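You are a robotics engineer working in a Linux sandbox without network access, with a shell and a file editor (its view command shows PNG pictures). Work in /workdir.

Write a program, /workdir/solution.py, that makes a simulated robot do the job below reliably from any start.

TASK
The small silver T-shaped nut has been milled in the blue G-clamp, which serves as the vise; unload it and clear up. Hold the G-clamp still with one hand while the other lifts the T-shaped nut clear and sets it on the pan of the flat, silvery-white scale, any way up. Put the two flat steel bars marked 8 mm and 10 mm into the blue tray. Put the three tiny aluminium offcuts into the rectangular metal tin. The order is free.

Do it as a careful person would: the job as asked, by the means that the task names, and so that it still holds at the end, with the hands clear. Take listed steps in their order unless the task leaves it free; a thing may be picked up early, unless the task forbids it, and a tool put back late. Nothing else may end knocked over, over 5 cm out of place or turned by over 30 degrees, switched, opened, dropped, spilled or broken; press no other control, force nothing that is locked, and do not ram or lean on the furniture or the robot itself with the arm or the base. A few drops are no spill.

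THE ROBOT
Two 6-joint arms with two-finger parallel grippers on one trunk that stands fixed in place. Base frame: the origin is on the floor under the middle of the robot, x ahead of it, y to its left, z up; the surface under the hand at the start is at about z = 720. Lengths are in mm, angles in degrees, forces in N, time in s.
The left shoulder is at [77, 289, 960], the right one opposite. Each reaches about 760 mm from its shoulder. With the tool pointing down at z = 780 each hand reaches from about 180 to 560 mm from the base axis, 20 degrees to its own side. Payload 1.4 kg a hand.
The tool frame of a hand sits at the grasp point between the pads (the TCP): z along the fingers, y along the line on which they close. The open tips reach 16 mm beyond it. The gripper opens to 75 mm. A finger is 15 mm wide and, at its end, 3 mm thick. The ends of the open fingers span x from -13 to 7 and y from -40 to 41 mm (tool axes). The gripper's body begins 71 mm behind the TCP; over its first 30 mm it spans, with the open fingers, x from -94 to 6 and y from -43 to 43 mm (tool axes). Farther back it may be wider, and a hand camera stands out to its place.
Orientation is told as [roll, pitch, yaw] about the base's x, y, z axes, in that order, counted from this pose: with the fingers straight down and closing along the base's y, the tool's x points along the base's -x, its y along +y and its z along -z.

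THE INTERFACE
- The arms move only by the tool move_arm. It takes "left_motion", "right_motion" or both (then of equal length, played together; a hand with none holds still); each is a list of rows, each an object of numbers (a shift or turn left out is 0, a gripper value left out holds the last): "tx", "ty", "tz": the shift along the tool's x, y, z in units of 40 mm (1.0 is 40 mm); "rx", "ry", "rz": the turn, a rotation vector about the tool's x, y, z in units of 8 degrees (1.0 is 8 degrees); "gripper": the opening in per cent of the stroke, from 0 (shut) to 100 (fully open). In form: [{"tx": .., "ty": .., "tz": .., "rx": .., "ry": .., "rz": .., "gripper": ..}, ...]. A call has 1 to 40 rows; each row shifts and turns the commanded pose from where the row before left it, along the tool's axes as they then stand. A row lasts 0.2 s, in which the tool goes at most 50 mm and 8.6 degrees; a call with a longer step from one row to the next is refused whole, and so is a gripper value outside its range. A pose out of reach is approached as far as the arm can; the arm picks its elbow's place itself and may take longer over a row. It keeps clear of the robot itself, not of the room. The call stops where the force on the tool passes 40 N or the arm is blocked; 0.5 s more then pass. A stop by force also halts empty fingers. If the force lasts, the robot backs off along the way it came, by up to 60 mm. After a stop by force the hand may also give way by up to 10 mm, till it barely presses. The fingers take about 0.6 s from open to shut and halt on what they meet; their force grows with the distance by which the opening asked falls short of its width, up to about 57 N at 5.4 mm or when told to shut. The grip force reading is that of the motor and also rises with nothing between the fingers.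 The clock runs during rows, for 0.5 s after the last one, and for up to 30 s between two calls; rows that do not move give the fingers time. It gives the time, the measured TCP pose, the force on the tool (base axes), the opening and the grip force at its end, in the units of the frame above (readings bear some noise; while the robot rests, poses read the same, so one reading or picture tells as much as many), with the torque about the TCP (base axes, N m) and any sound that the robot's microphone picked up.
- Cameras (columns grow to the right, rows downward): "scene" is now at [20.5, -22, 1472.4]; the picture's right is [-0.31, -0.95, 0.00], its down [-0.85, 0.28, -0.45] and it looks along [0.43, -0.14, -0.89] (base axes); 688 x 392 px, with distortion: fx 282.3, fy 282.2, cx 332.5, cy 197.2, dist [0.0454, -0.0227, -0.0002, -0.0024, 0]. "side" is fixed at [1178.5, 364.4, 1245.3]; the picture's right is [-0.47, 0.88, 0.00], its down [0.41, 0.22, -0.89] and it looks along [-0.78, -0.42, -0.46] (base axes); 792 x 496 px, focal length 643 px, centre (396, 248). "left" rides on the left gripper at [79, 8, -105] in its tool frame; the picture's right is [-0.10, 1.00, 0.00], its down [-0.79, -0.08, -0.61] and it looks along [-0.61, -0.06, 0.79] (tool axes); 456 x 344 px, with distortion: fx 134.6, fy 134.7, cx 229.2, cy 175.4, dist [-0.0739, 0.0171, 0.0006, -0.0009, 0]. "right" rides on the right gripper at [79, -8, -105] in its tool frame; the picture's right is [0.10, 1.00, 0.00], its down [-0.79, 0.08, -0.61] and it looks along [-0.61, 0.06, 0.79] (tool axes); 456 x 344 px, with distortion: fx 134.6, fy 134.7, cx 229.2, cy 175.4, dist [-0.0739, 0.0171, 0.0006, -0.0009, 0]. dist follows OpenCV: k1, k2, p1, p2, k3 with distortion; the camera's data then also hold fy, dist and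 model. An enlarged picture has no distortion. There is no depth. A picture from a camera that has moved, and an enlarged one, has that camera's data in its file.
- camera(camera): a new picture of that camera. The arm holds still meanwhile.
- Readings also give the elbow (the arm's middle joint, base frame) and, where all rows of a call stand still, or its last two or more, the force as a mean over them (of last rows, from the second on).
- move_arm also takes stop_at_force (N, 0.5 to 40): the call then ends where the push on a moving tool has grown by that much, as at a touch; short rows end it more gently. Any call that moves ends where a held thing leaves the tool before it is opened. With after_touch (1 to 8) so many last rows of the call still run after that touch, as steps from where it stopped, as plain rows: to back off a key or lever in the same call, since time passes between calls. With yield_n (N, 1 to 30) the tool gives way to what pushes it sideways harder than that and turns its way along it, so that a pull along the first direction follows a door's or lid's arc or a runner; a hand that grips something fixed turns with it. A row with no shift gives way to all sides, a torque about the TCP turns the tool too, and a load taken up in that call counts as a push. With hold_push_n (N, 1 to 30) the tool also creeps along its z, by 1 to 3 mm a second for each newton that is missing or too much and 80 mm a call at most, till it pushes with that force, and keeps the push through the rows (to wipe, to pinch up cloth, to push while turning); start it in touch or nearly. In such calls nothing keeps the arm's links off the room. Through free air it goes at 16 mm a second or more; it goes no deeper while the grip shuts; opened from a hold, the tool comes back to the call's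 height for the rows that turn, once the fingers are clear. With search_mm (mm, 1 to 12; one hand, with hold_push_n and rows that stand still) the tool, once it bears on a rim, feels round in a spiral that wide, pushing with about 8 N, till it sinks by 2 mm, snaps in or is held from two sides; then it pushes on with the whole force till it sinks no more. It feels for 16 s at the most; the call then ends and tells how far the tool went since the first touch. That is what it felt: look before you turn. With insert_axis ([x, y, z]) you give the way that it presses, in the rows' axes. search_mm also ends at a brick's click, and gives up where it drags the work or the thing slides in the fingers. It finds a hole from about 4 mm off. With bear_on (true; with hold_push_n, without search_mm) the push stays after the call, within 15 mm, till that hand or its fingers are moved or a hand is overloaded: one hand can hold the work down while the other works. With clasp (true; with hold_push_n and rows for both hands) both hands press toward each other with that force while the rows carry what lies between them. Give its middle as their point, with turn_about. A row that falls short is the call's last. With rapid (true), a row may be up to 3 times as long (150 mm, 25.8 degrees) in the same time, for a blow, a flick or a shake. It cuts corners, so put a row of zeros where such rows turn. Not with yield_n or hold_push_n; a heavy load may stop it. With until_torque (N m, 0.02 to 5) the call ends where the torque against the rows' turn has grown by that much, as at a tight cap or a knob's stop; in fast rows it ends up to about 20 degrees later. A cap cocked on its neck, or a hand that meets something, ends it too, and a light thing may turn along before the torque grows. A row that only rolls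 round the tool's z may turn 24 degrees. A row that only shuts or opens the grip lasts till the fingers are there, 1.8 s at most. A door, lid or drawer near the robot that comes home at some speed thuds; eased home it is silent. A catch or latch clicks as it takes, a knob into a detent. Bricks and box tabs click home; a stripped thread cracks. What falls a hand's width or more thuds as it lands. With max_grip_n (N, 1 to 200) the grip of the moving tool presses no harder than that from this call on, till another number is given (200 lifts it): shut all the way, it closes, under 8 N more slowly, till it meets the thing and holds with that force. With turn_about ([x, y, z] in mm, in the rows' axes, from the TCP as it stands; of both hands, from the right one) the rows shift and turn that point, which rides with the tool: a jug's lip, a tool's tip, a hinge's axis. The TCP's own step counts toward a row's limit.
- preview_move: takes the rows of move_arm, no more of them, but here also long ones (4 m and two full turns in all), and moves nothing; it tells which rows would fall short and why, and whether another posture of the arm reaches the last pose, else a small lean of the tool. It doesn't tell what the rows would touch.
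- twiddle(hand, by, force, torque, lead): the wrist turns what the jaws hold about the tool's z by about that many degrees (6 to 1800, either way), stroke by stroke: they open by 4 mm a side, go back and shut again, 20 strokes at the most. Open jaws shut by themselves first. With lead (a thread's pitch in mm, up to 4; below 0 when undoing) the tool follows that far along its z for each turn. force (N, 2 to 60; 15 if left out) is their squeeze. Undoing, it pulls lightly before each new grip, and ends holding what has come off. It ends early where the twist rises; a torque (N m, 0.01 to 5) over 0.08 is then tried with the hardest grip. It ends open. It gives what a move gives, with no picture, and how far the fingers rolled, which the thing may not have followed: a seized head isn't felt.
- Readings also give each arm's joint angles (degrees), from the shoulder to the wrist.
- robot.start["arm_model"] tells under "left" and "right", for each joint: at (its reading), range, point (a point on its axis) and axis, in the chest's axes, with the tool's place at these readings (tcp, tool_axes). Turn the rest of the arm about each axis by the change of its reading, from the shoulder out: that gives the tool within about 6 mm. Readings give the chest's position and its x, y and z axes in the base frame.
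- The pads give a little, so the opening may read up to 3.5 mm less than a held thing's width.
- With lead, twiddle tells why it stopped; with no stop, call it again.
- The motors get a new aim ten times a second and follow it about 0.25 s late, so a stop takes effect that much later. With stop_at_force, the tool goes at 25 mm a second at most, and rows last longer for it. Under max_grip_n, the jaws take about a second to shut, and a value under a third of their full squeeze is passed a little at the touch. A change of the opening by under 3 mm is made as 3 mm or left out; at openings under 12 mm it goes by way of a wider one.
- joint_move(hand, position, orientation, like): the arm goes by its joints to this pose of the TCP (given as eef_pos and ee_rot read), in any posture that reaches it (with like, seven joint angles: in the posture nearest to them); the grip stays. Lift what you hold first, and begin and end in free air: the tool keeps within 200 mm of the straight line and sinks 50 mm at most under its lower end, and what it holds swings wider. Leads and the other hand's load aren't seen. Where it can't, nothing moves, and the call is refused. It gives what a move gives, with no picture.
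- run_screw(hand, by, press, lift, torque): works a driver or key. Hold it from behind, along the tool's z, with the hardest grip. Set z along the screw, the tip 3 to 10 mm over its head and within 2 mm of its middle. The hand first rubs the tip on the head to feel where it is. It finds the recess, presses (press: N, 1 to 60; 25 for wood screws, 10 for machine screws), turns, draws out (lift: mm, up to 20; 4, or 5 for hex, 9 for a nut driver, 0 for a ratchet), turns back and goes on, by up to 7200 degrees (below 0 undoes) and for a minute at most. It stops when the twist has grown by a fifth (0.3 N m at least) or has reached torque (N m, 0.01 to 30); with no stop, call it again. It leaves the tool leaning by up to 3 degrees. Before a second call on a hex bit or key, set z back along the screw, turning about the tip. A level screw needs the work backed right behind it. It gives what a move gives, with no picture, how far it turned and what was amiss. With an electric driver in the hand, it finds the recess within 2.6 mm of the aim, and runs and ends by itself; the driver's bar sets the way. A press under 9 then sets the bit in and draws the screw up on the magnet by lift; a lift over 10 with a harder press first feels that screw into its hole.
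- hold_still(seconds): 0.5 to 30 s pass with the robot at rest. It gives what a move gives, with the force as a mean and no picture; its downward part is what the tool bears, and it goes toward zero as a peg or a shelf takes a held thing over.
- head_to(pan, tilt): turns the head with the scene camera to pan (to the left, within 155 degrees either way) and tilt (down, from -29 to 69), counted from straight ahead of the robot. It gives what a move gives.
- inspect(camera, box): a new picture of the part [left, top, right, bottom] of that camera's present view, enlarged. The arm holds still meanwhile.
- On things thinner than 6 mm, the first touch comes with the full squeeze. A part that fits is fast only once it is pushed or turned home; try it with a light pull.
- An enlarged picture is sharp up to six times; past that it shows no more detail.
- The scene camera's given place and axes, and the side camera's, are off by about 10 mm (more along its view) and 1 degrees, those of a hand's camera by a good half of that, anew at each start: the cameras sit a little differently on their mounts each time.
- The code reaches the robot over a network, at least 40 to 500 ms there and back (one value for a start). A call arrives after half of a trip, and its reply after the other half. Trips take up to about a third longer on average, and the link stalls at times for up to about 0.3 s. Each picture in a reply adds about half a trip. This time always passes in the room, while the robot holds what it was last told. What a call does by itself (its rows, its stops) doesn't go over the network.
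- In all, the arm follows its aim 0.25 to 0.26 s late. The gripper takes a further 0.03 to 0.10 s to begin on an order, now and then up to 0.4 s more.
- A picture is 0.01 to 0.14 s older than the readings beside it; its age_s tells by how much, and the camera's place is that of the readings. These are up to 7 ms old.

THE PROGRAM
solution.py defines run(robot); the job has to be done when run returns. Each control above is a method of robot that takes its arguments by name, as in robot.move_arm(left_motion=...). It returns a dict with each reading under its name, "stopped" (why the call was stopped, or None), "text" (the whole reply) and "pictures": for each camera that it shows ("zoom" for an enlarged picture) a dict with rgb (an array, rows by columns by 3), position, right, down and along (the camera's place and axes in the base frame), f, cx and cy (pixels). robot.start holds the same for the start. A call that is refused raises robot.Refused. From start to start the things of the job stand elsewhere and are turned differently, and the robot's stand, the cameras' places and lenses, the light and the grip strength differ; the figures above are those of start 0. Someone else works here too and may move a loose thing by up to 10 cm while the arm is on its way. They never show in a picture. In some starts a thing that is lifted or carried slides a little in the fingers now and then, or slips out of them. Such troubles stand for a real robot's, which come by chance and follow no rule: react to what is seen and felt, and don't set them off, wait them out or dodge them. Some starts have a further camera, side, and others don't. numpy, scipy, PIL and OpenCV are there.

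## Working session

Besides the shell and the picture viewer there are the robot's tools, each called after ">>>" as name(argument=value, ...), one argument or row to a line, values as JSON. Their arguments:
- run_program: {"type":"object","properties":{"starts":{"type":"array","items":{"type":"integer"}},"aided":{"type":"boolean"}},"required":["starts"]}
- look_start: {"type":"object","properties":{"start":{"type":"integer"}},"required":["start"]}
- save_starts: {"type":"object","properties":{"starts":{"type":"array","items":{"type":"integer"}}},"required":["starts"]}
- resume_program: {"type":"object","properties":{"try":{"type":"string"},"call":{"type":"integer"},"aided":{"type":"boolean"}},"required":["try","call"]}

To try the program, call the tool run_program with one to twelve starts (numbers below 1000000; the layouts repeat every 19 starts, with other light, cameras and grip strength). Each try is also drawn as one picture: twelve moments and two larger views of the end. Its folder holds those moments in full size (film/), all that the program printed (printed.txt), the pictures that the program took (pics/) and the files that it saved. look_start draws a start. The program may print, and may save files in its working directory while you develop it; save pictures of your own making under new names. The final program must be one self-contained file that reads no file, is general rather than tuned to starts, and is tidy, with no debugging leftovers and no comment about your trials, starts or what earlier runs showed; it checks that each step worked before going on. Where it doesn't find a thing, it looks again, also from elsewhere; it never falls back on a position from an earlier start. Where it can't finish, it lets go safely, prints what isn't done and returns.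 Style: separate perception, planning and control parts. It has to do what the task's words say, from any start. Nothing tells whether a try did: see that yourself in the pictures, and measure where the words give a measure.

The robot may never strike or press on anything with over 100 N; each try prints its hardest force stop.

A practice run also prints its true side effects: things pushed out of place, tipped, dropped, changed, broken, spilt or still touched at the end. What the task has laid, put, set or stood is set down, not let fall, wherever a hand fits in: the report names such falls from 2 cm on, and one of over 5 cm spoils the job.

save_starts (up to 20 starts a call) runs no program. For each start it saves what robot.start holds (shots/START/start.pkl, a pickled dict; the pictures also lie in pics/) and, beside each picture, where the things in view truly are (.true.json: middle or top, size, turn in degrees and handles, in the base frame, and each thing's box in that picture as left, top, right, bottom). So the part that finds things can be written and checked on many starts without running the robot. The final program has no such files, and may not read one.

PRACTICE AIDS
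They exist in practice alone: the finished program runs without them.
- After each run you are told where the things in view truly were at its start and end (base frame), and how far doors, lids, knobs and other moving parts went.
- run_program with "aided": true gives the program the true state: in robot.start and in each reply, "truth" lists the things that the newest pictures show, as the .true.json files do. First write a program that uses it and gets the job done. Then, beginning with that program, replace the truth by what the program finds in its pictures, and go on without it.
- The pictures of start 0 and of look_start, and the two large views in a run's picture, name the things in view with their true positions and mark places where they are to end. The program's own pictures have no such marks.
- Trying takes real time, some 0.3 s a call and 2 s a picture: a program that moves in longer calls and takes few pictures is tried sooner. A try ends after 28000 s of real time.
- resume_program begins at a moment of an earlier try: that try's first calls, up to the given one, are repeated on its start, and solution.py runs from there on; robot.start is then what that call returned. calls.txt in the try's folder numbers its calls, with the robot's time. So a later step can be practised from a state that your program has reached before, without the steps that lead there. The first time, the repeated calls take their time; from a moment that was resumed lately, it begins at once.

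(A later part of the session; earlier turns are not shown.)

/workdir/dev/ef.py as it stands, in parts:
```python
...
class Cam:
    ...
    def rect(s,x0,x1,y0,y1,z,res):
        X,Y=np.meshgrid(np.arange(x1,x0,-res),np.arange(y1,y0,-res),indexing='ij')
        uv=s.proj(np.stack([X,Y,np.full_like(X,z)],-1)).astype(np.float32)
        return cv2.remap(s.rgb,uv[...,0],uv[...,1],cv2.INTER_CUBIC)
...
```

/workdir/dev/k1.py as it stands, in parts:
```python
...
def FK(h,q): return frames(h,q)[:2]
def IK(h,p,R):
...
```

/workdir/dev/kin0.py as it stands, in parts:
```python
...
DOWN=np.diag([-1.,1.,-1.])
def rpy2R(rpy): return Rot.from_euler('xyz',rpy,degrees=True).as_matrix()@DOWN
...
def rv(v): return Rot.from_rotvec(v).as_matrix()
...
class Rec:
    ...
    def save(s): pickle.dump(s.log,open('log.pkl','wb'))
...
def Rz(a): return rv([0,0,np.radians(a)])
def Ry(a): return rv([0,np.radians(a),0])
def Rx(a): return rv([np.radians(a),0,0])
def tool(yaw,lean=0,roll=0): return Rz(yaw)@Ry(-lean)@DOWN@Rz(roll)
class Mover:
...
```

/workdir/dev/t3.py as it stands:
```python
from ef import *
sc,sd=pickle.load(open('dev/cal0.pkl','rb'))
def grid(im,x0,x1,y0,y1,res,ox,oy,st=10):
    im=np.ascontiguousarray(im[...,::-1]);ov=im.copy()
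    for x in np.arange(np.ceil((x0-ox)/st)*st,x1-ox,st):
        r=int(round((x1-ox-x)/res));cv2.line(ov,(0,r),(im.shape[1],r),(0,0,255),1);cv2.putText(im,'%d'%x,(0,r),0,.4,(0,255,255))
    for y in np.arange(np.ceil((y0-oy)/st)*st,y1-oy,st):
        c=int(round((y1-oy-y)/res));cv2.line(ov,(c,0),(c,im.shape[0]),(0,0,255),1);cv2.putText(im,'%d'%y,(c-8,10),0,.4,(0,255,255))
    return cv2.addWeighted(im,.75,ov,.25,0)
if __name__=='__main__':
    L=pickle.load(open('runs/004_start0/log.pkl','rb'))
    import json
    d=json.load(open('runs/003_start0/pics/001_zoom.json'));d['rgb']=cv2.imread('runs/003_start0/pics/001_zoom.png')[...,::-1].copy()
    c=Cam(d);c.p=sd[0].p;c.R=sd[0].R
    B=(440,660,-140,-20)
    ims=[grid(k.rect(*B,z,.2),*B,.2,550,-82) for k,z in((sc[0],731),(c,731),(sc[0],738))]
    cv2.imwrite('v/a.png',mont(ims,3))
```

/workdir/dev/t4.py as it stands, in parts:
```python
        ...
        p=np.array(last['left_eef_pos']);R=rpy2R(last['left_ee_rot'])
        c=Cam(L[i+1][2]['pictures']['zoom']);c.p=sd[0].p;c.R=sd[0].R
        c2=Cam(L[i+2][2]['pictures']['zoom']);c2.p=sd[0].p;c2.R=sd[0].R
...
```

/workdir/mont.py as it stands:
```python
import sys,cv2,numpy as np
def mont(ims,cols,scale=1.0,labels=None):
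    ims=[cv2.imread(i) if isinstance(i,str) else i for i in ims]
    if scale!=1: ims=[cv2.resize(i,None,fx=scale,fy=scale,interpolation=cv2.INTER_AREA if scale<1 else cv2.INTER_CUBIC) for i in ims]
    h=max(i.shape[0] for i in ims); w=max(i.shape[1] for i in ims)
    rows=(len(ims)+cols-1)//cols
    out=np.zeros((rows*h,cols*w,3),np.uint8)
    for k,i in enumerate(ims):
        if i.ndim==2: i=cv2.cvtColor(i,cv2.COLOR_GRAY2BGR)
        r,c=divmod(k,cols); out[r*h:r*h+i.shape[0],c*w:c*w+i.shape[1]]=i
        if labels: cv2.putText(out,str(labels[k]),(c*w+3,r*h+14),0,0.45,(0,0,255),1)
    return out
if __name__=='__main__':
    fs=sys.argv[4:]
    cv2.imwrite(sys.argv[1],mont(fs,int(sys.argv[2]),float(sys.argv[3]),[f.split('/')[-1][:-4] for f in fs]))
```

```bash
cd /workdir; cat > solution.py <<'E'
import sys; sys.path.insert(0,'/workdir/dev')
from k1 import *
LO=np.radians([-140,-80,25,-84,-60,-105]);HI=np.radians([140,110,170,84,60,105])
def run(robot):
    r=Rec(robot);m=Mover(r);m.rep=lambda *a:0
    rng=np.random.default_rng(int(robot.start['left_eef_pos'][0]*10))
    cl=[np.array(t['centre']) for t in robot.start['truth'] if t['name']=='g clamp'][0]
    def go(h,p,R):
        m.go(h,p,R,step=40,turn=8);r.log.append(('cmd',dict(hand=h,p=np.array(p,float),R=R),{}))
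    def look(h):
        r.hold_still(seconds=.5);r.camera(camera=h);r.inspect(camera=h,box=[100,20,356,213])
    try:
        go('right',[200,-500,1000],tool(-55))
        for h in('left','right'):
            s=1 if h=='left' else -1
            n=0
            while n<13:
                yaw=rng.uniform(-100,60)*s;R=Rz(yaw)@Ry(-rng.uniform(0,45))@Rx(rng.uniform(-20,20))@DOWN
                p=np.r_[cl[:2]+rng.uniform(-200,150,2)+[0,s*60],rng.uniform(820,940)]
                q=IK(h,p,R)
                if q is None or (q<LO).any() or (q>HI).any(): continue
                c=p+R@[79,0,-105];d=R@[-.45,0,.89];hit=c+d*(720-c[2])/d[2]
                if c[2]<850 or d[2]>-.5 or np.linalg.norm(hit[:2]-cl[:2]-[-30,0])>170 or p[0]>640: continue
                p0,R0=m.cmd[h];ok=True
                w=Rot.from_matrix(R0.T@R).as_rotvec()
                for t in np.linspace(0,1,12):
                    qq=IK(h,p0+(p-p0)*t,R0@rv(w*t))
                    if qq is None or (qq<LO-.05).any() or (qq>HI+.05).any(): ok=False
                if not ok: continue
                go(h,p,R);look(h);n+=1
                if n%4==0:
                    for sg in(1,-1):
                        go(h,*FK(h,q+sg*np.radians([3,-3,-3,3,5,5])));go(h,p,R);look(h)
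            go(h,[330,s*250,950],tool(0));go(h,[200,s*500,1000],tool(s*55))
            if h=='left': go('right',[330,-250,950],tool(0))
    finally: r.save()
E
```

```text
(no output)
```

>>> run_program(
  starts=[0,8,16],
  aided=true,
)

```text
start 0: the program ran to its end; ended at 205 s after 170 calls; force stops 0; side effects: none; picture: runs/006_start0/film.png
truly, at the start (base frame, mm): g clamp middle [550.0, -82.0, 733.0], turned 0.0 degrees; t-slot nut middle [602.0, -95.0, 729.0], turned -90.0 degrees; parts scale pan top [510.0, -414.0, 738.0], turned 0.0 degrees; steel parallel middle [402.0, 53.0, 725.0], turned -115.0 degrees; hardware tray middle [460.0, -247.0, 735.0], turned 0.0 degrees; steel parallel middle [597.0, -236.0, 724.0], turned -91.0 degrees; aluminium offcut middle [643.0, 269.0, 726.0], turned -75.0 degrees; offcut tin middle [539.0, 296.0, 745.0], turned 100.0 degrees; aluminium offcut middle [547.0, 82.0, 726.0], turned -79.0 degrees; aluminium offcut middle [591.0, 15.0, 726.0], turned 165.0 degrees; parts scale middle [510.0, -432.0, 729.0], turned 0.0 degrees; spanner middle [710.0, -182.0, 725.0], turned -78.0 degrees; parts scale tare button middle [565.0, -518.0, 739.0], slid to -0.0 (shut 0.0, open 2.0)
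truly, at the end (base frame, mm): g clamp middle [550.0, -82.0, 733.0], turned 0.0 degrees; t-slot nut middle [602.0, -95.0, 729.0], turned -90.0 degrees; parts scale pan top [510.0, -414.0, 738.0], turned 0.0 degrees; steel parallel middle [402.0, 53.0, 725.0], turned -115.0 degrees; hardware tray middle [460.0, -247.0, 735.0], turned 0.0 degrees; steel parallel middle [597.0, -236.0, 724.0], turned -91.0 degrees; aluminium offcut middle [643.0, 269.0, 726.0], turned -75.0 degrees; offcut tin middle [539.0, 296.0, 745.0], turned 100.0 degrees; aluminium offcut middle [547.0, 82.0, 726.0], turned -79.0 degrees; aluminium offcut middle [591.0, 15.0, 726.0], turned 165.0 degrees; parts scale middle [510.0, -432.0, 729.0], turned 0.0 degrees; parts scale tare button middle [565.0, -518.0, 739.0], slid to -0.0 (shut 0.0, open 2.0)
truly, parts that move: parts scale tare button slides from 0 (shut) to 2 (open) mm: -0 at the start, -0 to -0 on the way, -0 at the end

start 8: the program ran to its end; ended at 156 s after 170 calls; force stops 0; side effects: none; picture: runs/006_start8/film.png
truly, at the start (base frame, mm): g clamp middle [500.0, -86.0, 733.0], turned 0.0 degrees; t-slot nut middle [552.0, -99.0, 729.0], turned -90.0 degrees; parts scale pan top [460.0, -418.0, 738.0], turned 0.0 degrees; steel parallel middle [358.0, 25.0, 725.0], turned 23.0 degrees; hardware tray middle [408.0, -222.0, 735.0], turned 8.0 degrees; steel parallel middle [546.0, -281.0, 724.0], turned -177.0 degrees; aluminium offcut middle [645.0, 293.0, 726.0], turned -108.0 degrees; offcut tin middle [450.0, 191.0, 745.0], turned -17.0 degrees; aluminium offcut middle [380.0, 91.0, 726.0], turned 39.0 degrees; aluminium offcut middle [505.0, 37.0, 726.0], turned -141.0 degrees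; parts scale middle [460.0, -436.0, 729.0], turned 0.0 degrees; spanner middle [660.0, -186.0, 725.0], turned -78.0 degrees; parts scale tare button middle [515.0, -522.0, 739.0], slid to -0.0 (shut 0.0, open 2.0)
truly, at the end (base frame, mm): g clamp middle [500.0, -86.0, 733.0], turned 0.0 degrees; t-slot nut middle [552.0, -99.0, 729.0], turned -90.0 degrees; parts scale pan top [460.0, -418.0, 738.0], turned 0.0 degrees; steel parallel middle [358.0, 25.0, 725.0], turned 23.0 degrees; hardware tray middle [408.0, -222.0, 735.0], turned 8.0 degrees; steel parallel middle [546.0, -281.0, 724.0], turned -177.0 degrees; aluminium offcut middle [645.0, 293.0, 726.0], turned -108.0 degrees; offcut tin middle [450.0, 191.0, 745.0], turned -17.0 degrees; aluminium offcut middle [380.0, 91.0, 726.0], turned 39.0 degrees; aluminium offcut middle [505.0, 37.0, 726.0], turned -141.0 degrees; parts scale middle [460.0, -436.0, 729.0], turned 0.0 degrees; parts scale tare button middle [515.0, -522.0, 739.0], slid to -0.0 (shut 0.0, open 2.0)
truly, parts that move: parts scale tare button slides from 0 (shut) to 2 (open) mm: -0 at the start, -0 to -0 on the way, -0 at the end

start 16: the program ran to its end; ended at 156 s after 170 calls; force stops 0; side effects: none; picture: runs/006_start16/film.png
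truly, at the start (base frame, mm): g clamp middle [500.0, -64.0, 733.0], turned 0.0 degrees; t-slot nut middle [552.0, -77.0, 729.0], turned -90.0 degrees; parts scale pan top [460.0, -396.0, 738.0], turned 0.0 degrees; steel parallel middle [345.0, -117.0, 725.0], turned 114.0 degrees; hardware tray middle [410.0, -229.0, 735.0], turned 0.0 degrees; steel parallel middle [562.0, -249.0, 724.0], turned 133.0 degrees; aluminium offcut middle [654.0, 194.0, 726.0], turned -108.0 degrees; offcut tin middle [536.0, 244.0, 745.0], turned -73.0 degrees; aluminium offcut middle [507.0, 26.0, 726.0], turned -27.0 degrees; aluminium offcut middle [407.0, 208.0, 726.0], turned -42.0 degrees; parts scale middle [460.0, -414.0, 729.0], turned 0.0 degrees; spanner middle [660.0, -164.0, 725.0], turned -78.0 degrees
truly, at the end (base frame, mm): g clamp middle [500.0, -64.0, 733.0], turned 0.0 degrees; t-slot nut middle [552.0, -77.0, 729.0], turned -90.0 degrees; parts scale pan top [460.0, -396.0, 738.0], turned 0.0 degrees; steel parallel middle [345.0, -117.0, 725.0], turned 114.0 degrees; hardware tray middle [410.0, -229.0, 735.0], turned 0.0 degrees; steel parallel middle [562.0, -249.0, 724.0], turned 133.0 degrees; aluminium offcut middle [654.0, 194.0, 726.0], turned -108.0 degrees; offcut tin middle [536.0, 244.0, 745.0], turned -73.0 degrees; aluminium offcut middle [507.0, 26.0, 726.0], turned -27.0 degrees; aluminium offcut middle [407.0, 208.0, 726.0], turned -42.0 degrees; parts scale middle [460.0, -414.0, 729.0], turned 0.0 degrees; parts scale tare button middle [515.0, -500.0, 739.0], slid to -0.0 (shut 0.0, open 2.0)
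truly, parts that move: parts scale tare button slides from 0 (shut) to 2 (open) mm: -0 at the start, -0 to -0 on the way, -0 at the end
```

```bash
cd /workdir; ls runs; du -sh runs; df -h . | tail -1; cat > dev/t5.py <<'E'
from ef import *
from t3 import grid
sc,sd=pickle.load(open('dev/cal0.pkl','rb'))
B=(410,610,-560,-300);a=grid(sc[3].rect(*B,738,.35),*B,.35,510,-432)
B=(360,560,-320,-170);b=grid(sc[1].rect(*B,750,.35),*B,.35,460,-247)
cv2.imwrite('v/a.png',np.hstack([a,b]))
E
python3 dev/t5.py
```

```text
002_start1
003_start0
004_start0
005_start0
006_start0
006_start16
006_start8
268M	runs
/dev/vda        252G  1.8G   80G   3% /
```

View /workdir/v/a.png

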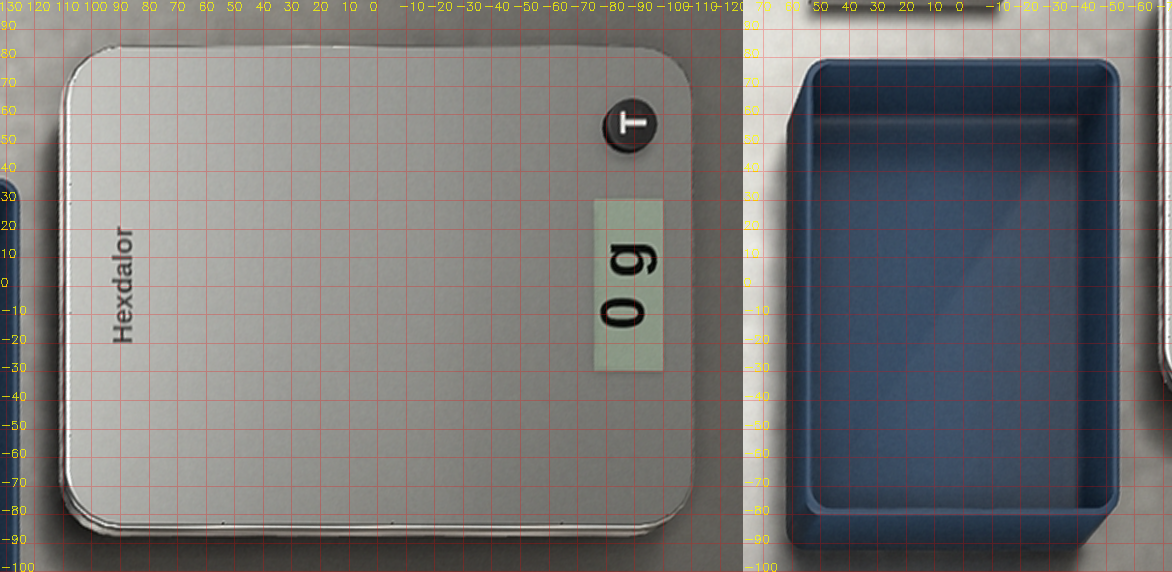

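```bash
cd /workdir; cat > dev/t6.py <<'E'
from ef import *
from k1 import *
for run in('0','8','16'):
    L=pickle.load(open(f'runs/006_start{run}/log.pkl','rb'))
    for h in('left','right'):
        prev=None;D=[];E=[];E0=[]
        for i,(n,k,r) in enumerate(L):
            if n=='cmd' and k['hand']==h:
                qc=IK(h,k['p'],k['R'])
                if prev is not None and i+1<len(L) and L[i+1][0]=='hold_still':
                    w=Rot.from_matrix(prev[1].T@k['R']).as_rotvec();t=.85
                    qb=IK(h,prev[0]+(k['p']-prev[0])*t,prev[1]@rv(w*t))
                    rr=L[i+1][2];q=IK(h,np.array(rr[h+'_eef_pos']),rpy2R(rr[h+'_ee_rot']))
                    rr=L[i-1][2];q0=IK(h,np.array(rr[h+'_eef_pos']),rpy2R(rr[h+'_ee_rot']))
                    D.append(np.degrees(qc-qb));E.append(np.degrees(q-qc));E0.append(np.degrees(q0-q))
                prev=(k['p'],k['R'])
        D=np.array(D);E=np.array(E);E0=np.array(E0)
        print(run,h)
        for j in range(6):
            pos=D[:,j]>.3;neg=D[:,j]<-.3
            print('  j',j,'fwd %.2f+-%.2f  back %.2f+-%.2f  creep %.2f'%(E[pos,j].mean(),E[pos,j].std(),E[neg,j].mean(),E[neg,j].std(),E0[:,j].std()))
E
python3 dev/t6.py
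```

```text
0 left
  j 0 fwd -0.17+-0.08  back 0.08+-0.15  creep 0.05
  j 1 fwd -0.65+-0.49  back 0.93+-0.32  creep 0.07
  j 2 fwd -0.13+-0.38  back 0.17+-0.61  creep 0.11
  j 3 fwd -0.17+-0.41  back 0.10+-0.38  creep 0.07
  j 4 fwd -0.12+-0.15  back 0.26+-0.17  creep 0.05
  j 5 fwd -0.41+-0.20  back 0.02+-0.09  creep 0.03
0 right
  j 0 fwd -0.22+-0.14  back 0.26+-0.09  creep 0.04
  j 1 fwd -0.69+-0.25  back 0.75+-0.42  creep 0.04
  j 2 fwd -0.27+-0.34  back 0.34+-0.41  creep 0.14
  j 3 fwd -0.38+-0.26  back 0.17+-0.31  creep 0.08
  j 4 fwd -0.40+-0.13  back 0.31+-0.12  creep 0.04
  j 5 fwd -0.17+-0.11  back 0.19+-0.14  creep 0.06
8 left
  j 0 fwd -0.07+-0.11  back 0.27+-0.14  creep 0.04
  j 1 fwd -0.89+-0.85  back 0.61+-0.20  creep 0.05
  j 2 fwd -0.04+-0.38  back 1.13+-1.39  creep 0.11
  j 3 fwd -0.47+-0.80  back 0.17+-0.33  creep 0.08
  j 4 fwd -0.47+-0.23  back 0.08+-0.08  creep 0.05
  j 5 fwd -0.12+-0.18  back 0.59+-0.23  creep 0.06
8 right
  j 0 fwd -0.10+-0.14  back 0.10+-0.08  creep 0.06
  j 1 fwd -0.64+-0.21  back 0.78+-0.17  creep 0.07
  j 2 fwd -0.28+-0.41  back 0.64+-0.43  creep 0.08
  j 3 fwd -0.53+-0.25  back 0.34+-0.21  creep 0.08
  j 4 fwd -0.36+-0.10  back 0.23+-0.07  creep 0.05
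  j 5 fwd -0.34+-0.10  back 0.30+-0.23  creep 0.05
16 left
  j 0 fwd -0.29+-0.18  back 0.03+-0.19  creep 0.05
  j 1 fwd -0.50+-0.16  back 0.84+-0.30  creep 0.08
  j 2 fwd -0.52+-0.45  back 0.26+-0.50  creep 0.13
  j 3 fwd -0.11+-0.49  back 0.25+-0.40  creep 0.10
  j 4 fwd -0.12+-0.08  back 0.37+-0.13  creep 0.06
  j 5 fwd -0.49+-0.21  back 0.14+-0.25  creep 0.05
16 right
  j 0 fwd -0.07+-0.19  back 0.27+-0.17  creep 0.04
  j 1 fwd -0.49+-0.41  back 0.53+-0.32  creep 0.05
  j 2 fwd -0.59+-0.27  back 0.39+-0.46  creep 0.18
  j 3 fwd -0.21+-0.32  back 0.27+-0.41  creep 0.07
  j 4 fwd -0.34+-0.07  back 0.34+-0.17  creep 0.05
  j 5 fwd -0.14+-0.28  back 0.36+-0.20  creep 0.07
```

```bash
mkdir -p /workdir/src; cd /workdir/src; cat > a_geometry.py <<'E'
"""Unload the G-clamp and clear up the bench.

The file has five parts: geometry and models, perception, planning, control and the job.
Lengths are in mm and angles in radians unless a name says otherwise; a pose is a 4 x 4
matrix in the base frame.
"""

import itertools
from collections import namedtuple

import cv2
import numpy as np
from numpy import degrees, radians
from scipy.spatial import cKDTree
from scipy.spatial.transform import Rotation

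# ======================================================================================
# Geometry and models
# ======================================================================================

BENCH = 720.0
HANDS = ("left", "right")
X, Y, Z = np.eye(3)
DOWN = np.diag([-1.0, 1.0, -1.0])


def unit(v):
    return v / np.maximum(np.linalg.norm(v, axis=-1, keepdims=True), 1e-9)


def rot(vector):
    return cv2.Rodrigues(np.asarray(vector, float))[0]


def rotvec(matrix):
    return Rotation.from_matrix(matrix).as_rotvec()


def pose(position=(0, 0, 0), axes=np.eye(3)):
    result = np.eye(4)
    result[:3, :3], result[:3, 3] = axes, position
    return result


def twist(six):
    """The pose of a shift and a rotation vector."""
    return pose(six[:3], rot(six[3:]))


def inverse(frame):
    return pose(-frame[:3, :3].T @ frame[:3, 3], frame[:3, :3].T)


def apply(frame, points):
    return np.asarray(points, float) @ frame[:3, :3].T + frame[:3, 3]


def shifted(frame, shift):
    return pose(frame[:3, 3] + shift, frame[:3, :3])


def blend(start, end, share):
    turn = rotvec(start[:3, :3].T @ end[:3, :3])
    return pose(start[:3, 3] + share * (end[:3, 3] - start[:3, 3]), start[:3, :3] @ rot(share * turn))


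def apart(first, second):
    """The distance and the angle between two poses."""
    cosine = (np.trace(first[:3, :3].T @ second[:3, :3]) - 1) / 2
    return np.linalg.norm(first[:3, 3] - second[:3, 3]), np.arccos(np.clip(cosine, -1, 1))


def wrap(angle):
    return (angle + np.pi) % (2 * np.pi) - np.pi


def attitude(heading, lean=0.0, roll=0.0):
    """Tool axes: the fingers slant towards the heading by lean and to its left by roll."""
    return rot(Z * heading) @ rot(X * roll) @ rot(-Y * lean) @ DOWN


class Kinematics:
    """One arm. Its joints are azimuth, shoulder, elbow, wrist pitch, wrist yaw and roll."""

    OFFSETS = np.array([[0, 0, 0], [20, 0, 0], [0, 0, 264], [-60, 0, 245], [0, 0, 74], [0, 0, 0]], float)
    AXES = np.array([Z, Y, Y, Y, -X, Z])
    TCP = np.array([44.0, 0.0, 166.3])
    LOW = radians([-140, -85, 24, -85, -80, -112])
    HIGH = radians([140, 114, 170, 85, 80, 112])

    def __init__(self, start, hand):
        axis_point = start["arm_model"][hand]["point"][0]
        self.root = np.array(start["chest position"]) + [axis_point[0], axis_point[1], 0]

    def links(self, joints):
        """The pose of each link at its joint, and of the tool."""
        frame, frames = pose(self.root), []
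        for offset, axis, angle in zip(self.OFFSETS, self.AXES, joints):
            frame = frame @ pose(offset, rot(axis * angle))
            frames.append(frame)
        return frames + [frame @ pose(self.TCP)]

    def forward(self, joints):
        return self.links(joints)[-1]

    def solve(self, tool):
        """The joint angles for a tool pose, and by how far the stretched arm falls short of it."""
        wrist = apply(tool, -self.TCP) - self.root
        azimuth = np.arctan2(wrist[1], wrist[0])
        local = rot(-Z * azimuth) @ tool[:3, :3]
        pitch = np.arctan2(local[0, 2], local[2, 2])
        out = np.hypot(wrist[0], wrist[1]) - self.OFFSETS[1, 0] - self.OFFSETS[4, 2] * np.sin(pitch)
        up = wrist[2] - self.OFFSETS[4, 2] * np.cos(pitch)
        upper, fore, span = self.OFFSETS[2, 2], np.linalg.norm(self.OFFSETS[3]), np.hypot(out, up)
        bend = np.arccos(np.clip((span ** 2 - upper ** 2 - fore ** 2) / (2 * upper * fore), -1, 1))
        shoulder = np.arctan2(out, up) - np.arctan2(fore * np.sin(bend), upper + fore * np.cos(bend))
        elbow = bend + np.arctan2(-self.OFFSETS[3, 0], self.OFFSETS[3, 2])
        joints = [azimuth, shoulder, elbow, wrap(pitch - shoulder - elbow),
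                  np.arcsin(np.clip(local[1, 2], -1, 1)), np.arctan2(local[1, 0], local[1, 1])]
        return np.array(joints), span - upper - fore

    def margin(self, tool):
        """How far the joints stay from their limits at a pose; below zero where it is out of reach."""
        joints, short = self.solve(tool)
        return min((joints - self.LOW).min(), (self.HIGH - joints).min()) - max(short, 0) / 100


def cuboid(xs, ys, zs):
    return np.array(list(itertools.product(xs, ys, zs)), float)


class Gripper:
    """The hand's shape in its tool frame."""

    STROKE = 75.0
    FRONT = 7.0
    # Sections of a finger from the tip on: z, its rear x and its thickness.
    SECTIONS = np.array([[16, -5, 3], [0, -19, 5.5], [-10, -28, 7], [-20, -38, 11], [-30, -48, 14.5],
                         [-40, -62, 18], [-50, -94, 26], [-66, -94, 28]], float)
    CARRIAGE = cuboid((-96, 8), (-43, 43), (-85, -60))
    MOTOR = cuboid((-94, -15), (-27, 27), (-140, -85))

    @classmethod
    def fingers(cls, opening):
        """Both fingers as a stack of convex pieces, each given by its eight corners."""
        pieces = []
        for side in (-1, 1):
            rings = [cuboid((rear, cls.FRONT), (side * opening / 2, side * (opening / 2 + thick)), (z,))
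                     for z, rear, thick in cls.SECTIONS]
            pieces += [np.stack(pair, 1).reshape(8, 3) for pair in zip(rings, rings[1:])]
        return pieces


Block = namedtuple("Block", "length width foot top corner wall", defaults=(0.0, 0.0))
Rod = namedtuple("Rod", "start end radius rise")
Edges = namedtuple("Edges", "point tangent faces radius line")


def rounded_rectangle(length, width, corner, z, centre=(0, 0)):
    """The straight pieces of an outline, anticlockwise, as pairs of end points."""
    arc = np.linspace(0, np.pi / 2, 4 if corner else 1)
    points = []
    for quarter, (sx, sy) in enumerate([(1, 1), (-1, 1), (-1, -1), (1, -1)]):
        for angle in arc + quarter * np.pi / 2:
            points.append([centre[0] + sx * (length / 2 - corner) + corner * np.cos(angle),
                           centre[1] + sy * (width / 2 - corner) + corner * np.sin(angle), z])
    points = np.array(points)
    return [(a, b) for a, b in zip(points, np.roll(points, -1, 0)) if np.linalg.norm(b - a) > 0.5]


def outward(start, end):
    return unit(np.cross(end - start, Z))


def top_lines(*outline, **where):
    return [(a, b, Z, Z) for a, b in rounded_rectangle(*outline, **where)]


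def foot_lines(*outline):
    return [(a, b, outward(a, b), outward(a, b)) for a, b in rounded_rectangle(*outline)]


def block_lines(block):
    """The creases of a square-cornered block, each with the normals of its two faces."""
    foot = foot_lines(block.length, block.width, 0, block.foot)
    upright = [(b, b + Z * (block.top - block.foot), face, np.cross(Z, face)) for _, b, face, _ in foot]
    return top_lines(block.length, block.width, 0, block.top) + foot + upright


def sample_edges(lines, rods, spacing):
    """Points along creases and along both outlines of round rods."""
    strands = [(a, b, (first, second), np.zeros(3)) for a, b, first, second in lines]
    for rod in rods:
        radius = np.array([rod.radius, rod.radius, rod.rise])
        strands += [(rod.start, rod.end, (Z, Z), radius), (rod.end, rod.start, (Z, Z), radius)]
    rows = []
    for index, (a, b, faces, radius) in enumerate(strands):
        count = max(1, round(np.linalg.norm(b - a) / spacing))
        rows += [(a + (b - a) * (k + 0.5) / count, unit(b - a), faces, radius, index) for k in range(count)]
    return Edges(*map(np.array, zip(*rows)))


class Shape:
    """A kind of part in its own frame, whose origin lies in the middle of its foot."""

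    def __init__(self, name, size, slack, outline, lines=(), blocks=(), rods=(), blur=0.35, period=np.pi):
        self.name, self.size, self.slack = name, np.array(size, float), np.array(slack, float)
        self.blocks, self.rods, self.blur, self.period = blocks, rods, blur, period
        self.radius = np.hypot(*size[:2]) / 2
        spacing = 2.5 if self.radius < 50 else 5.0
        self.edges = sample_edges(lines, rods, spacing)
        self.outline = sample_edges(outline, (), 1.5 * spacing)

    def distance(self, points):
        """The signed distance of points from the part."""
        result = np.full(points.shape[:-1], np.inf)
        for block in self.blocks:
            over = np.abs(points[..., :2]) - [block.length / 2 - block.corner, block.width / 2 - block.corner]
            flat = np.linalg.norm(np.maximum(over, 0), axis=-1) + np.minimum(over.max(-1), 0) - block.corner
            if block.wall:
                flat = np.abs(flat + block.wall / 2) - block.wall / 2
            result = np.minimum(result, self.joined(flat, points[..., 2] - block.top))
        for rod in self.rods:
            half, offset = (rod.end - rod.start) / 2, points - (rod.start + rod.end) / 2
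            along = offset @ unit(half)
            across = (offset - along[..., None] * unit(half)) * [1, 1, rod.radius / rod.rise]
            radial = np.linalg.norm(across, axis=-1) - rod.radius
            result = np.minimum(result, self.joined(radial, np.abs(along) - np.linalg.norm(half)))
        return result

    @staticmethod
    def joined(first, second):
        return np.hypot(np.maximum(first, 0), np.maximum(second, 0)) + np.minimum(np.maximum(first, second), 0)


def block_shape(name, size, slack):
    block = Block(size[0], size[1], 0, size[2])
    return Shape(name, size, slack, top_lines(size[0], size[1], 0, size[2]), block_lines(block), [block])


def box_shape(name, size, corner, inset):
    """An open box whose visible rim and foot lie inset from its nominal size."""
    length, width, height = size
    rim = top_lines(length - inset, width - inset, corner, height - 0.3)
    lines = rim + foot_lines(length - 1, width - 1, corner, 2.0)
    blocks = [Block(length, width, 0, height, corner, 3.5), Block(length, width, 0, BOX_FLOOR, corner)]
    return Shape(name, size, (0.7, 0.7, 0.5), rim, lines, blocks, blur=0.6)


def nut_shape():
    base, boss = Block(26, 22, 0, 9), Block(26, 12.5, 9, 18)
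    top = top_lines(26, 12.5, 0, 18) + top_lines(11, 11, 5.5, 18)
    lines = block_lines(base) + block_lines(boss) + top_lines(11, 11, 5.5, 18)
    hidden_seam = [line for line in lines if abs(line[2][0]) > 0.5 and line[0][2] == line[1][2] == 9]
    lines = [line for line in lines if not any(line is seam for seam in hidden_seam)]
    return Shape("nut", (26, 22, 18), (0.2, 0.2, 0.2), top, lines, [base, boss])


def scale_shape():
    top = top_lines(169, 219, 22, 17.7) + top_lines(60, 24, 0, 18, centre=DISPLAY)
    lines = top + top_lines(18.6, 18.6, 9.3, 21, centre=(55, -87))
    return Shape("scale", (170, 220, 18), (0.7, 0.7, 0.5), top, lines, [Block(170, 220, 0, 18, 22)],
                 blur=0.7, period=2 * np.pi)


def clamp_centre_line():
    """The middle of the clamp's frame, from the screw's boss round to the anvil."""
    arc = np.linspace(0, np.pi / 2, 5)
    near = [(-9.5 - 28 * np.cos(a), 11 + 28 * np.sin(a), 11) for a in arc]
    far = [(58.5 + 28 * np.sin(a), 11 + 28 * np.cos(a), 11) for a in arc]
    return np.array([(-38.5, -12, 13.5)] + near + far + [(85, -19, 14)])


def clamp_shape():
    def on_screw(start, end, radius):
        return Rod(np.array([start, *SCREW_AXIS]), np.array([end, *SCREW_AXIS]), radius, radius)

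    line = clamp_centre_line()
    frame = [Rod(a, b, 10.7, 8.5) for a, b in zip(line, line[1:])]
    rib = [Rod(rod.start + 9 * Z, rod.end + 9 * Z, 2.0, 2.0) for rod in frame]
    screw = [on_screw(-50.5, -27, 11.5), on_screw(71.5, 84.5, 10.5), on_screw(-27, 11, 5.8),
             on_screw(-84, -50.5, 5.8), on_screw(17, 21.5, 10.7),
             Rod(np.array([-94.5, -50, 19.5]), np.array([-94.5, 11, 13]), 3.3, 3.3)]
    outline = []
    for rod, side in itertools.product(frame + screw[2:4], (-1, 1)):
        shift = side * rod.radius * outward(rod.start, rod.end)
        outline.append((*[np.append((end + shift)[:2], 12.0) for end in (rod.start, rod.end)], Z, Z))
    return Shape("clamp", (194, 99, 27), (0.7, 0.5, 0.7), outline, rods=frame + rib + screw,
                 blur=0.8, period=2 * np.pi)


BOX_FLOOR = 3.0
DISPLAY = (0.0, -88.0)
PAN = (0.0, 18.0)
SCREW_AXIS = (-21.0, 16.0)
OFFCUT = block_shape("offcut", (23.5, 19.5, 12), (2.5, 1.5, 0.3))
BAR = block_shape("bar", (70, 35, 9), (0.4, 0.4, 1.0))
TRAY = box_shape("tray", (160, 110, 30), 8, 0.8)
TIN = box_shape("tin", (150, 100, 50), 8, 1.5)
NUT, SCALE, CLAMP = nut_shape(), scale_shape(), clamp_shape()
E
cat > b_view.py <<'E'


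# ======================================================================================
# Perception
# ======================================================================================

BINS = 12


def direction_bin(tangent):
    return np.round(np.arctan2(tangent[..., 1], tangent[..., 0]) / np.pi * BINS).astype(int) % BINS


def sample(image, points):
    """Bilinear values of an image at a list of (column, row) points."""
    points = np.asarray(points, np.float32).reshape(-1, 2)
    padded = np.pad(points, ((0, 1024 - len(points) % 1024), (0, 0))).reshape(-1, 1024, 2)
    values = cv2.remap(image, padded, None, cv2.INTER_LINEAR, borderMode=cv2.BORDER_REPLICATE)
    return values.reshape(-1, *image.shape[2:])[:len(points)]


def find_edgels(rgb):
    """The sharp edges of a picture: sub-pixel points and their tangents."""
    level = np.sqrt(rgb.astype(np.float32) + 15)
    smooth = cv2.GaussianBlur(level, (0, 0), 0.9)
    gx, gy = (cv2.Scharr(smooth, cv2.CV_32F, dx, 1 - dx) / 32 for dx in (1, 0))
    xx, xy, yy = (gx * gx).mean(2), (gx * gy).mean(2), (gy * gy).mean(2)
    angle = 0.5 * np.arctan2(2 * xy, xx - yy)
    strength = np.sqrt((xx + yy + np.hypot(xx - yy, 2 * xy)) / 2)
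    grain = max(np.percentile(strength[(rgb.max(2) < 250)], 35), 0.008)
    scaled = np.minimum(strength / grain * 50, 30000)
    dx, dy = ((scaled * part(angle)).astype(np.int16) for part in (np.cos, np.sin))
    rows, columns = np.nonzero(cv2.Canny(dx, dy, 50 * 2.8, 50 * 5.5, L2gradient=True)[2:-2, 2:-2])
    rows, columns = rows + 2, columns + 2
    points = np.stack([columns, rows], 1).astype(float)
    normal = np.stack([np.cos(angle[rows, columns]), np.sin(angle[rows, columns])], 1)
    far_back, back, peak, ahead, far_ahead = (sample(strength, points + k * normal) for k in (-4, -1, 0, 1, 4))
    offset = np.clip(0.5 * (back - ahead) / np.minimum(back - 2 * peak + ahead, -1e-6), -0.7, 0.7)
    sharp = peak - np.minimum(far_back, far_ahead) > np.maximum(0.5 * peak, 2 * grain)
    return (points + offset[:, None] * normal)[sharp], (normal[:, ::-1] * [1, -1])[sharp]


def distance_maps(points, tangents, shape):
    """For each direction, the distance of every cell from the nearest edgel that runs that way."""
    cells = np.round(points).astype(int)
    inside = (cells >= 0).all(1) & (cells < shape[::-1]).all(1)
    maps = []
    for angle in np.arange(BINS) * np.pi / BINS:
        chosen = inside & (np.abs(tangents @ [np.cos(angle), np.sin(angle)]) > np.cos(radians(13)))
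        blank = np.ones(shape, np.uint8)
        blank[cells[chosen, 1], cells[chosen, 0]] = 0
        maps.append(np.minimum(cv2.distanceTransform(blank, cv2.DIST_L2, 5), 1e3))
    return np.array(maps)


class View:
    """One picture with its lens, the camera pose given with it, and its edges."""

    DIRECTION_WEIGHT = 4.0

    def __init__(self, picture, camera):
        self.camera, self.rgb = camera, picture["rgb"]
        axes = np.array([picture["right"], picture["down"], picture["along"]]).T
        self.given = pose(picture["position"], Rotation.from_matrix(axes).as_matrix())
        self.focal = np.array([picture["f"], picture.get("fy", picture["f"])])
        self.centre = np.array([picture["cx"], picture["cy"]])
        self.distortion = np.array(picture.get("dist", np.zeros(5)), float)
        self.size = np.array(self.rgb.shape[1::-1])
        self.blocked = np.zeros(self.rgb.shape[:2], np.uint8)
        self.points, self.tangents = find_edgels(self.rgb)
        self.tree = cKDTree(self.keys(self.points, self.tangents))
        self.maps = None

    def keys(self, points, tangents):
        doubled = np.stack([tangents[:, 0] ** 2 - tangents[:, 1] ** 2, 2 * tangents[:, 0] * tangents[:, 1]], 1)
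        return np.hstack([points, self.DIRECTION_WEIGHT * doubled])

    def pixels(self, points):
        """Where points given in the camera's frame appear."""
        flat = points[..., :2] / np.maximum(points[..., 2:], 1.0)
        x, y = flat[..., 0], flat[..., 1]
        k1, k2, p1, p2, k3 = self.distortion
        r2 = np.minimum(x * x + y * y, 4.5 if k2 > 0 else 2.2)
        radial = 1 + r2 * (k1 + r2 * (k2 + r2 * k3))
        bent = [x * radial + 2 * p1 * x * y + p2 * (r2 + 2 * x * x), y * radial + p1 * (r2 + 2 * y * y) + 2 * p2 * x * y]
        return np.stack(bent, -1) * self.focal + self.centre

    def rays(self, pixels):
        """The directions of pixels in the camera's frame."""
        rays = np.column_stack([(pixels - self.centre) / self.focal, np.ones(len(pixels))])
        for _ in range(8 if self.distortion.any() else 0):
            rays[:, :2] += (pixels - self.pixels(rays)) / self.focal
        return rays

    def shows(self, points):
        """Which points, given in the camera's frame, lie in the picture and clear of the robot."""
        pixels = self.pixels(points)
        inside = (points[:, 2] > 15) & (pixels > 3).all(1) & (pixels < self.size - 4).all(1)
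        cells = np.clip(pixels, 0, self.size - 1).astype(int)
        return inside & (self.blocked[cells[:, 1], cells[:, 0]] == 0)

    def block(self, hulls):
        """Mark convex bodies, given in the camera's frame, as hiding what lies behind them."""
        for corners in hulls:
            corners = corners[corners[:, 2] > 5]
            if len(corners) > 2:
                pixels = np.clip(self.pixels(corners), -2e4, 2e4).astype(np.int32)
                cv2.fillConvexPoly(self.blocked, cv2.convexHull(pixels), 1)
        reach = 2 * round(1.5 + self.focal[0] / 90) + 1
        self.blocked = cv2.dilate(self.blocked, cv2.getStructuringElement(cv2.MORPH_ELLIPSE, (reach, reach)))

    def edge_distance(self, pixels, bins):
        if self.maps is None:
            self.maps = distance_maps(self.points, self.tangents, self.rgb.shape[:2])
        cells = np.clip(np.round(pixels), 0, self.size - 1).astype(np.int32)
        return self.maps[bins, cells[..., 1], cells[..., 0]]

    def nearest_edges(self, pixels, tangents):
        """For each model point: the offset of the nearest like edgel across the edge, and its distance."""
        if not len(self.points):
            return np.zeros(len(pixels)), np.full(len(pixels), 1e3)
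        _, index = self.tree.query(self.keys(pixels, tangents))
        gap = self.points[index] - pixels
        across = gap[:, 0] * tangents[:, 1] - gap[:, 1] * tangents[:, 0]
        along = np.maximum(np.abs((gap * tangents).sum(1)) - 1, 0)
        parallel = np.abs((self.tangents[index] * tangents).sum(1)) > np.cos(radians(22))
        return across, np.where(parallel, np.hypot(across, along), 1e3)
E
cat > ../dev/lib.py <<'E'
import sys,glob,pickle,time,os
sys.path.insert(0,'/workdir')
from mont import mont
_src=''.join(open(f).read() for f in sorted(glob.glob('/workdir/src/*.py')))
open('/workdir/dev/_all.py','w').write(_src)
exec(compile(_src,'/workdir/dev/_all.py','exec'))
np.set_printoptions(precision=2,suppress=True,linewidth=190)
def load(run): return pickle.load(open(f'/workdir/runs/{run}/log.pkl','rb'))
def edgeim(v):
    im=v.rgb[...,::-1].copy();p=np.round(v.points).astype(int);im[p[:,1],p[:,0]]=(0,0,255);return im
E
cd ..; cat > dev/t7.py <<'E'
from lib import *
def zs(run,cam): return [View(r['pictures']['zoom'],cam) for n,k,r in load(run) if n=='inspect' and k['camera']==cam]
t=time.time();a=zs('004_start0','scene');print((time.time()-t)/4)
b=zs('005_start0','right');c=zs('006_start8','left');d=zs('006_start16','right')
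cv2.imwrite('v/a.png',np.vstack([mont([edgeim(v) for v in (a[0],a[2],a[3])],3)[:,:1824],mont([edgeim(v) for v in (b[0],b[3],c[0],c[1],c[2],d[0],d[1],d[2])],4)]))
E
python3 dev/t7.py
```

```text
0.0888134241104126
```

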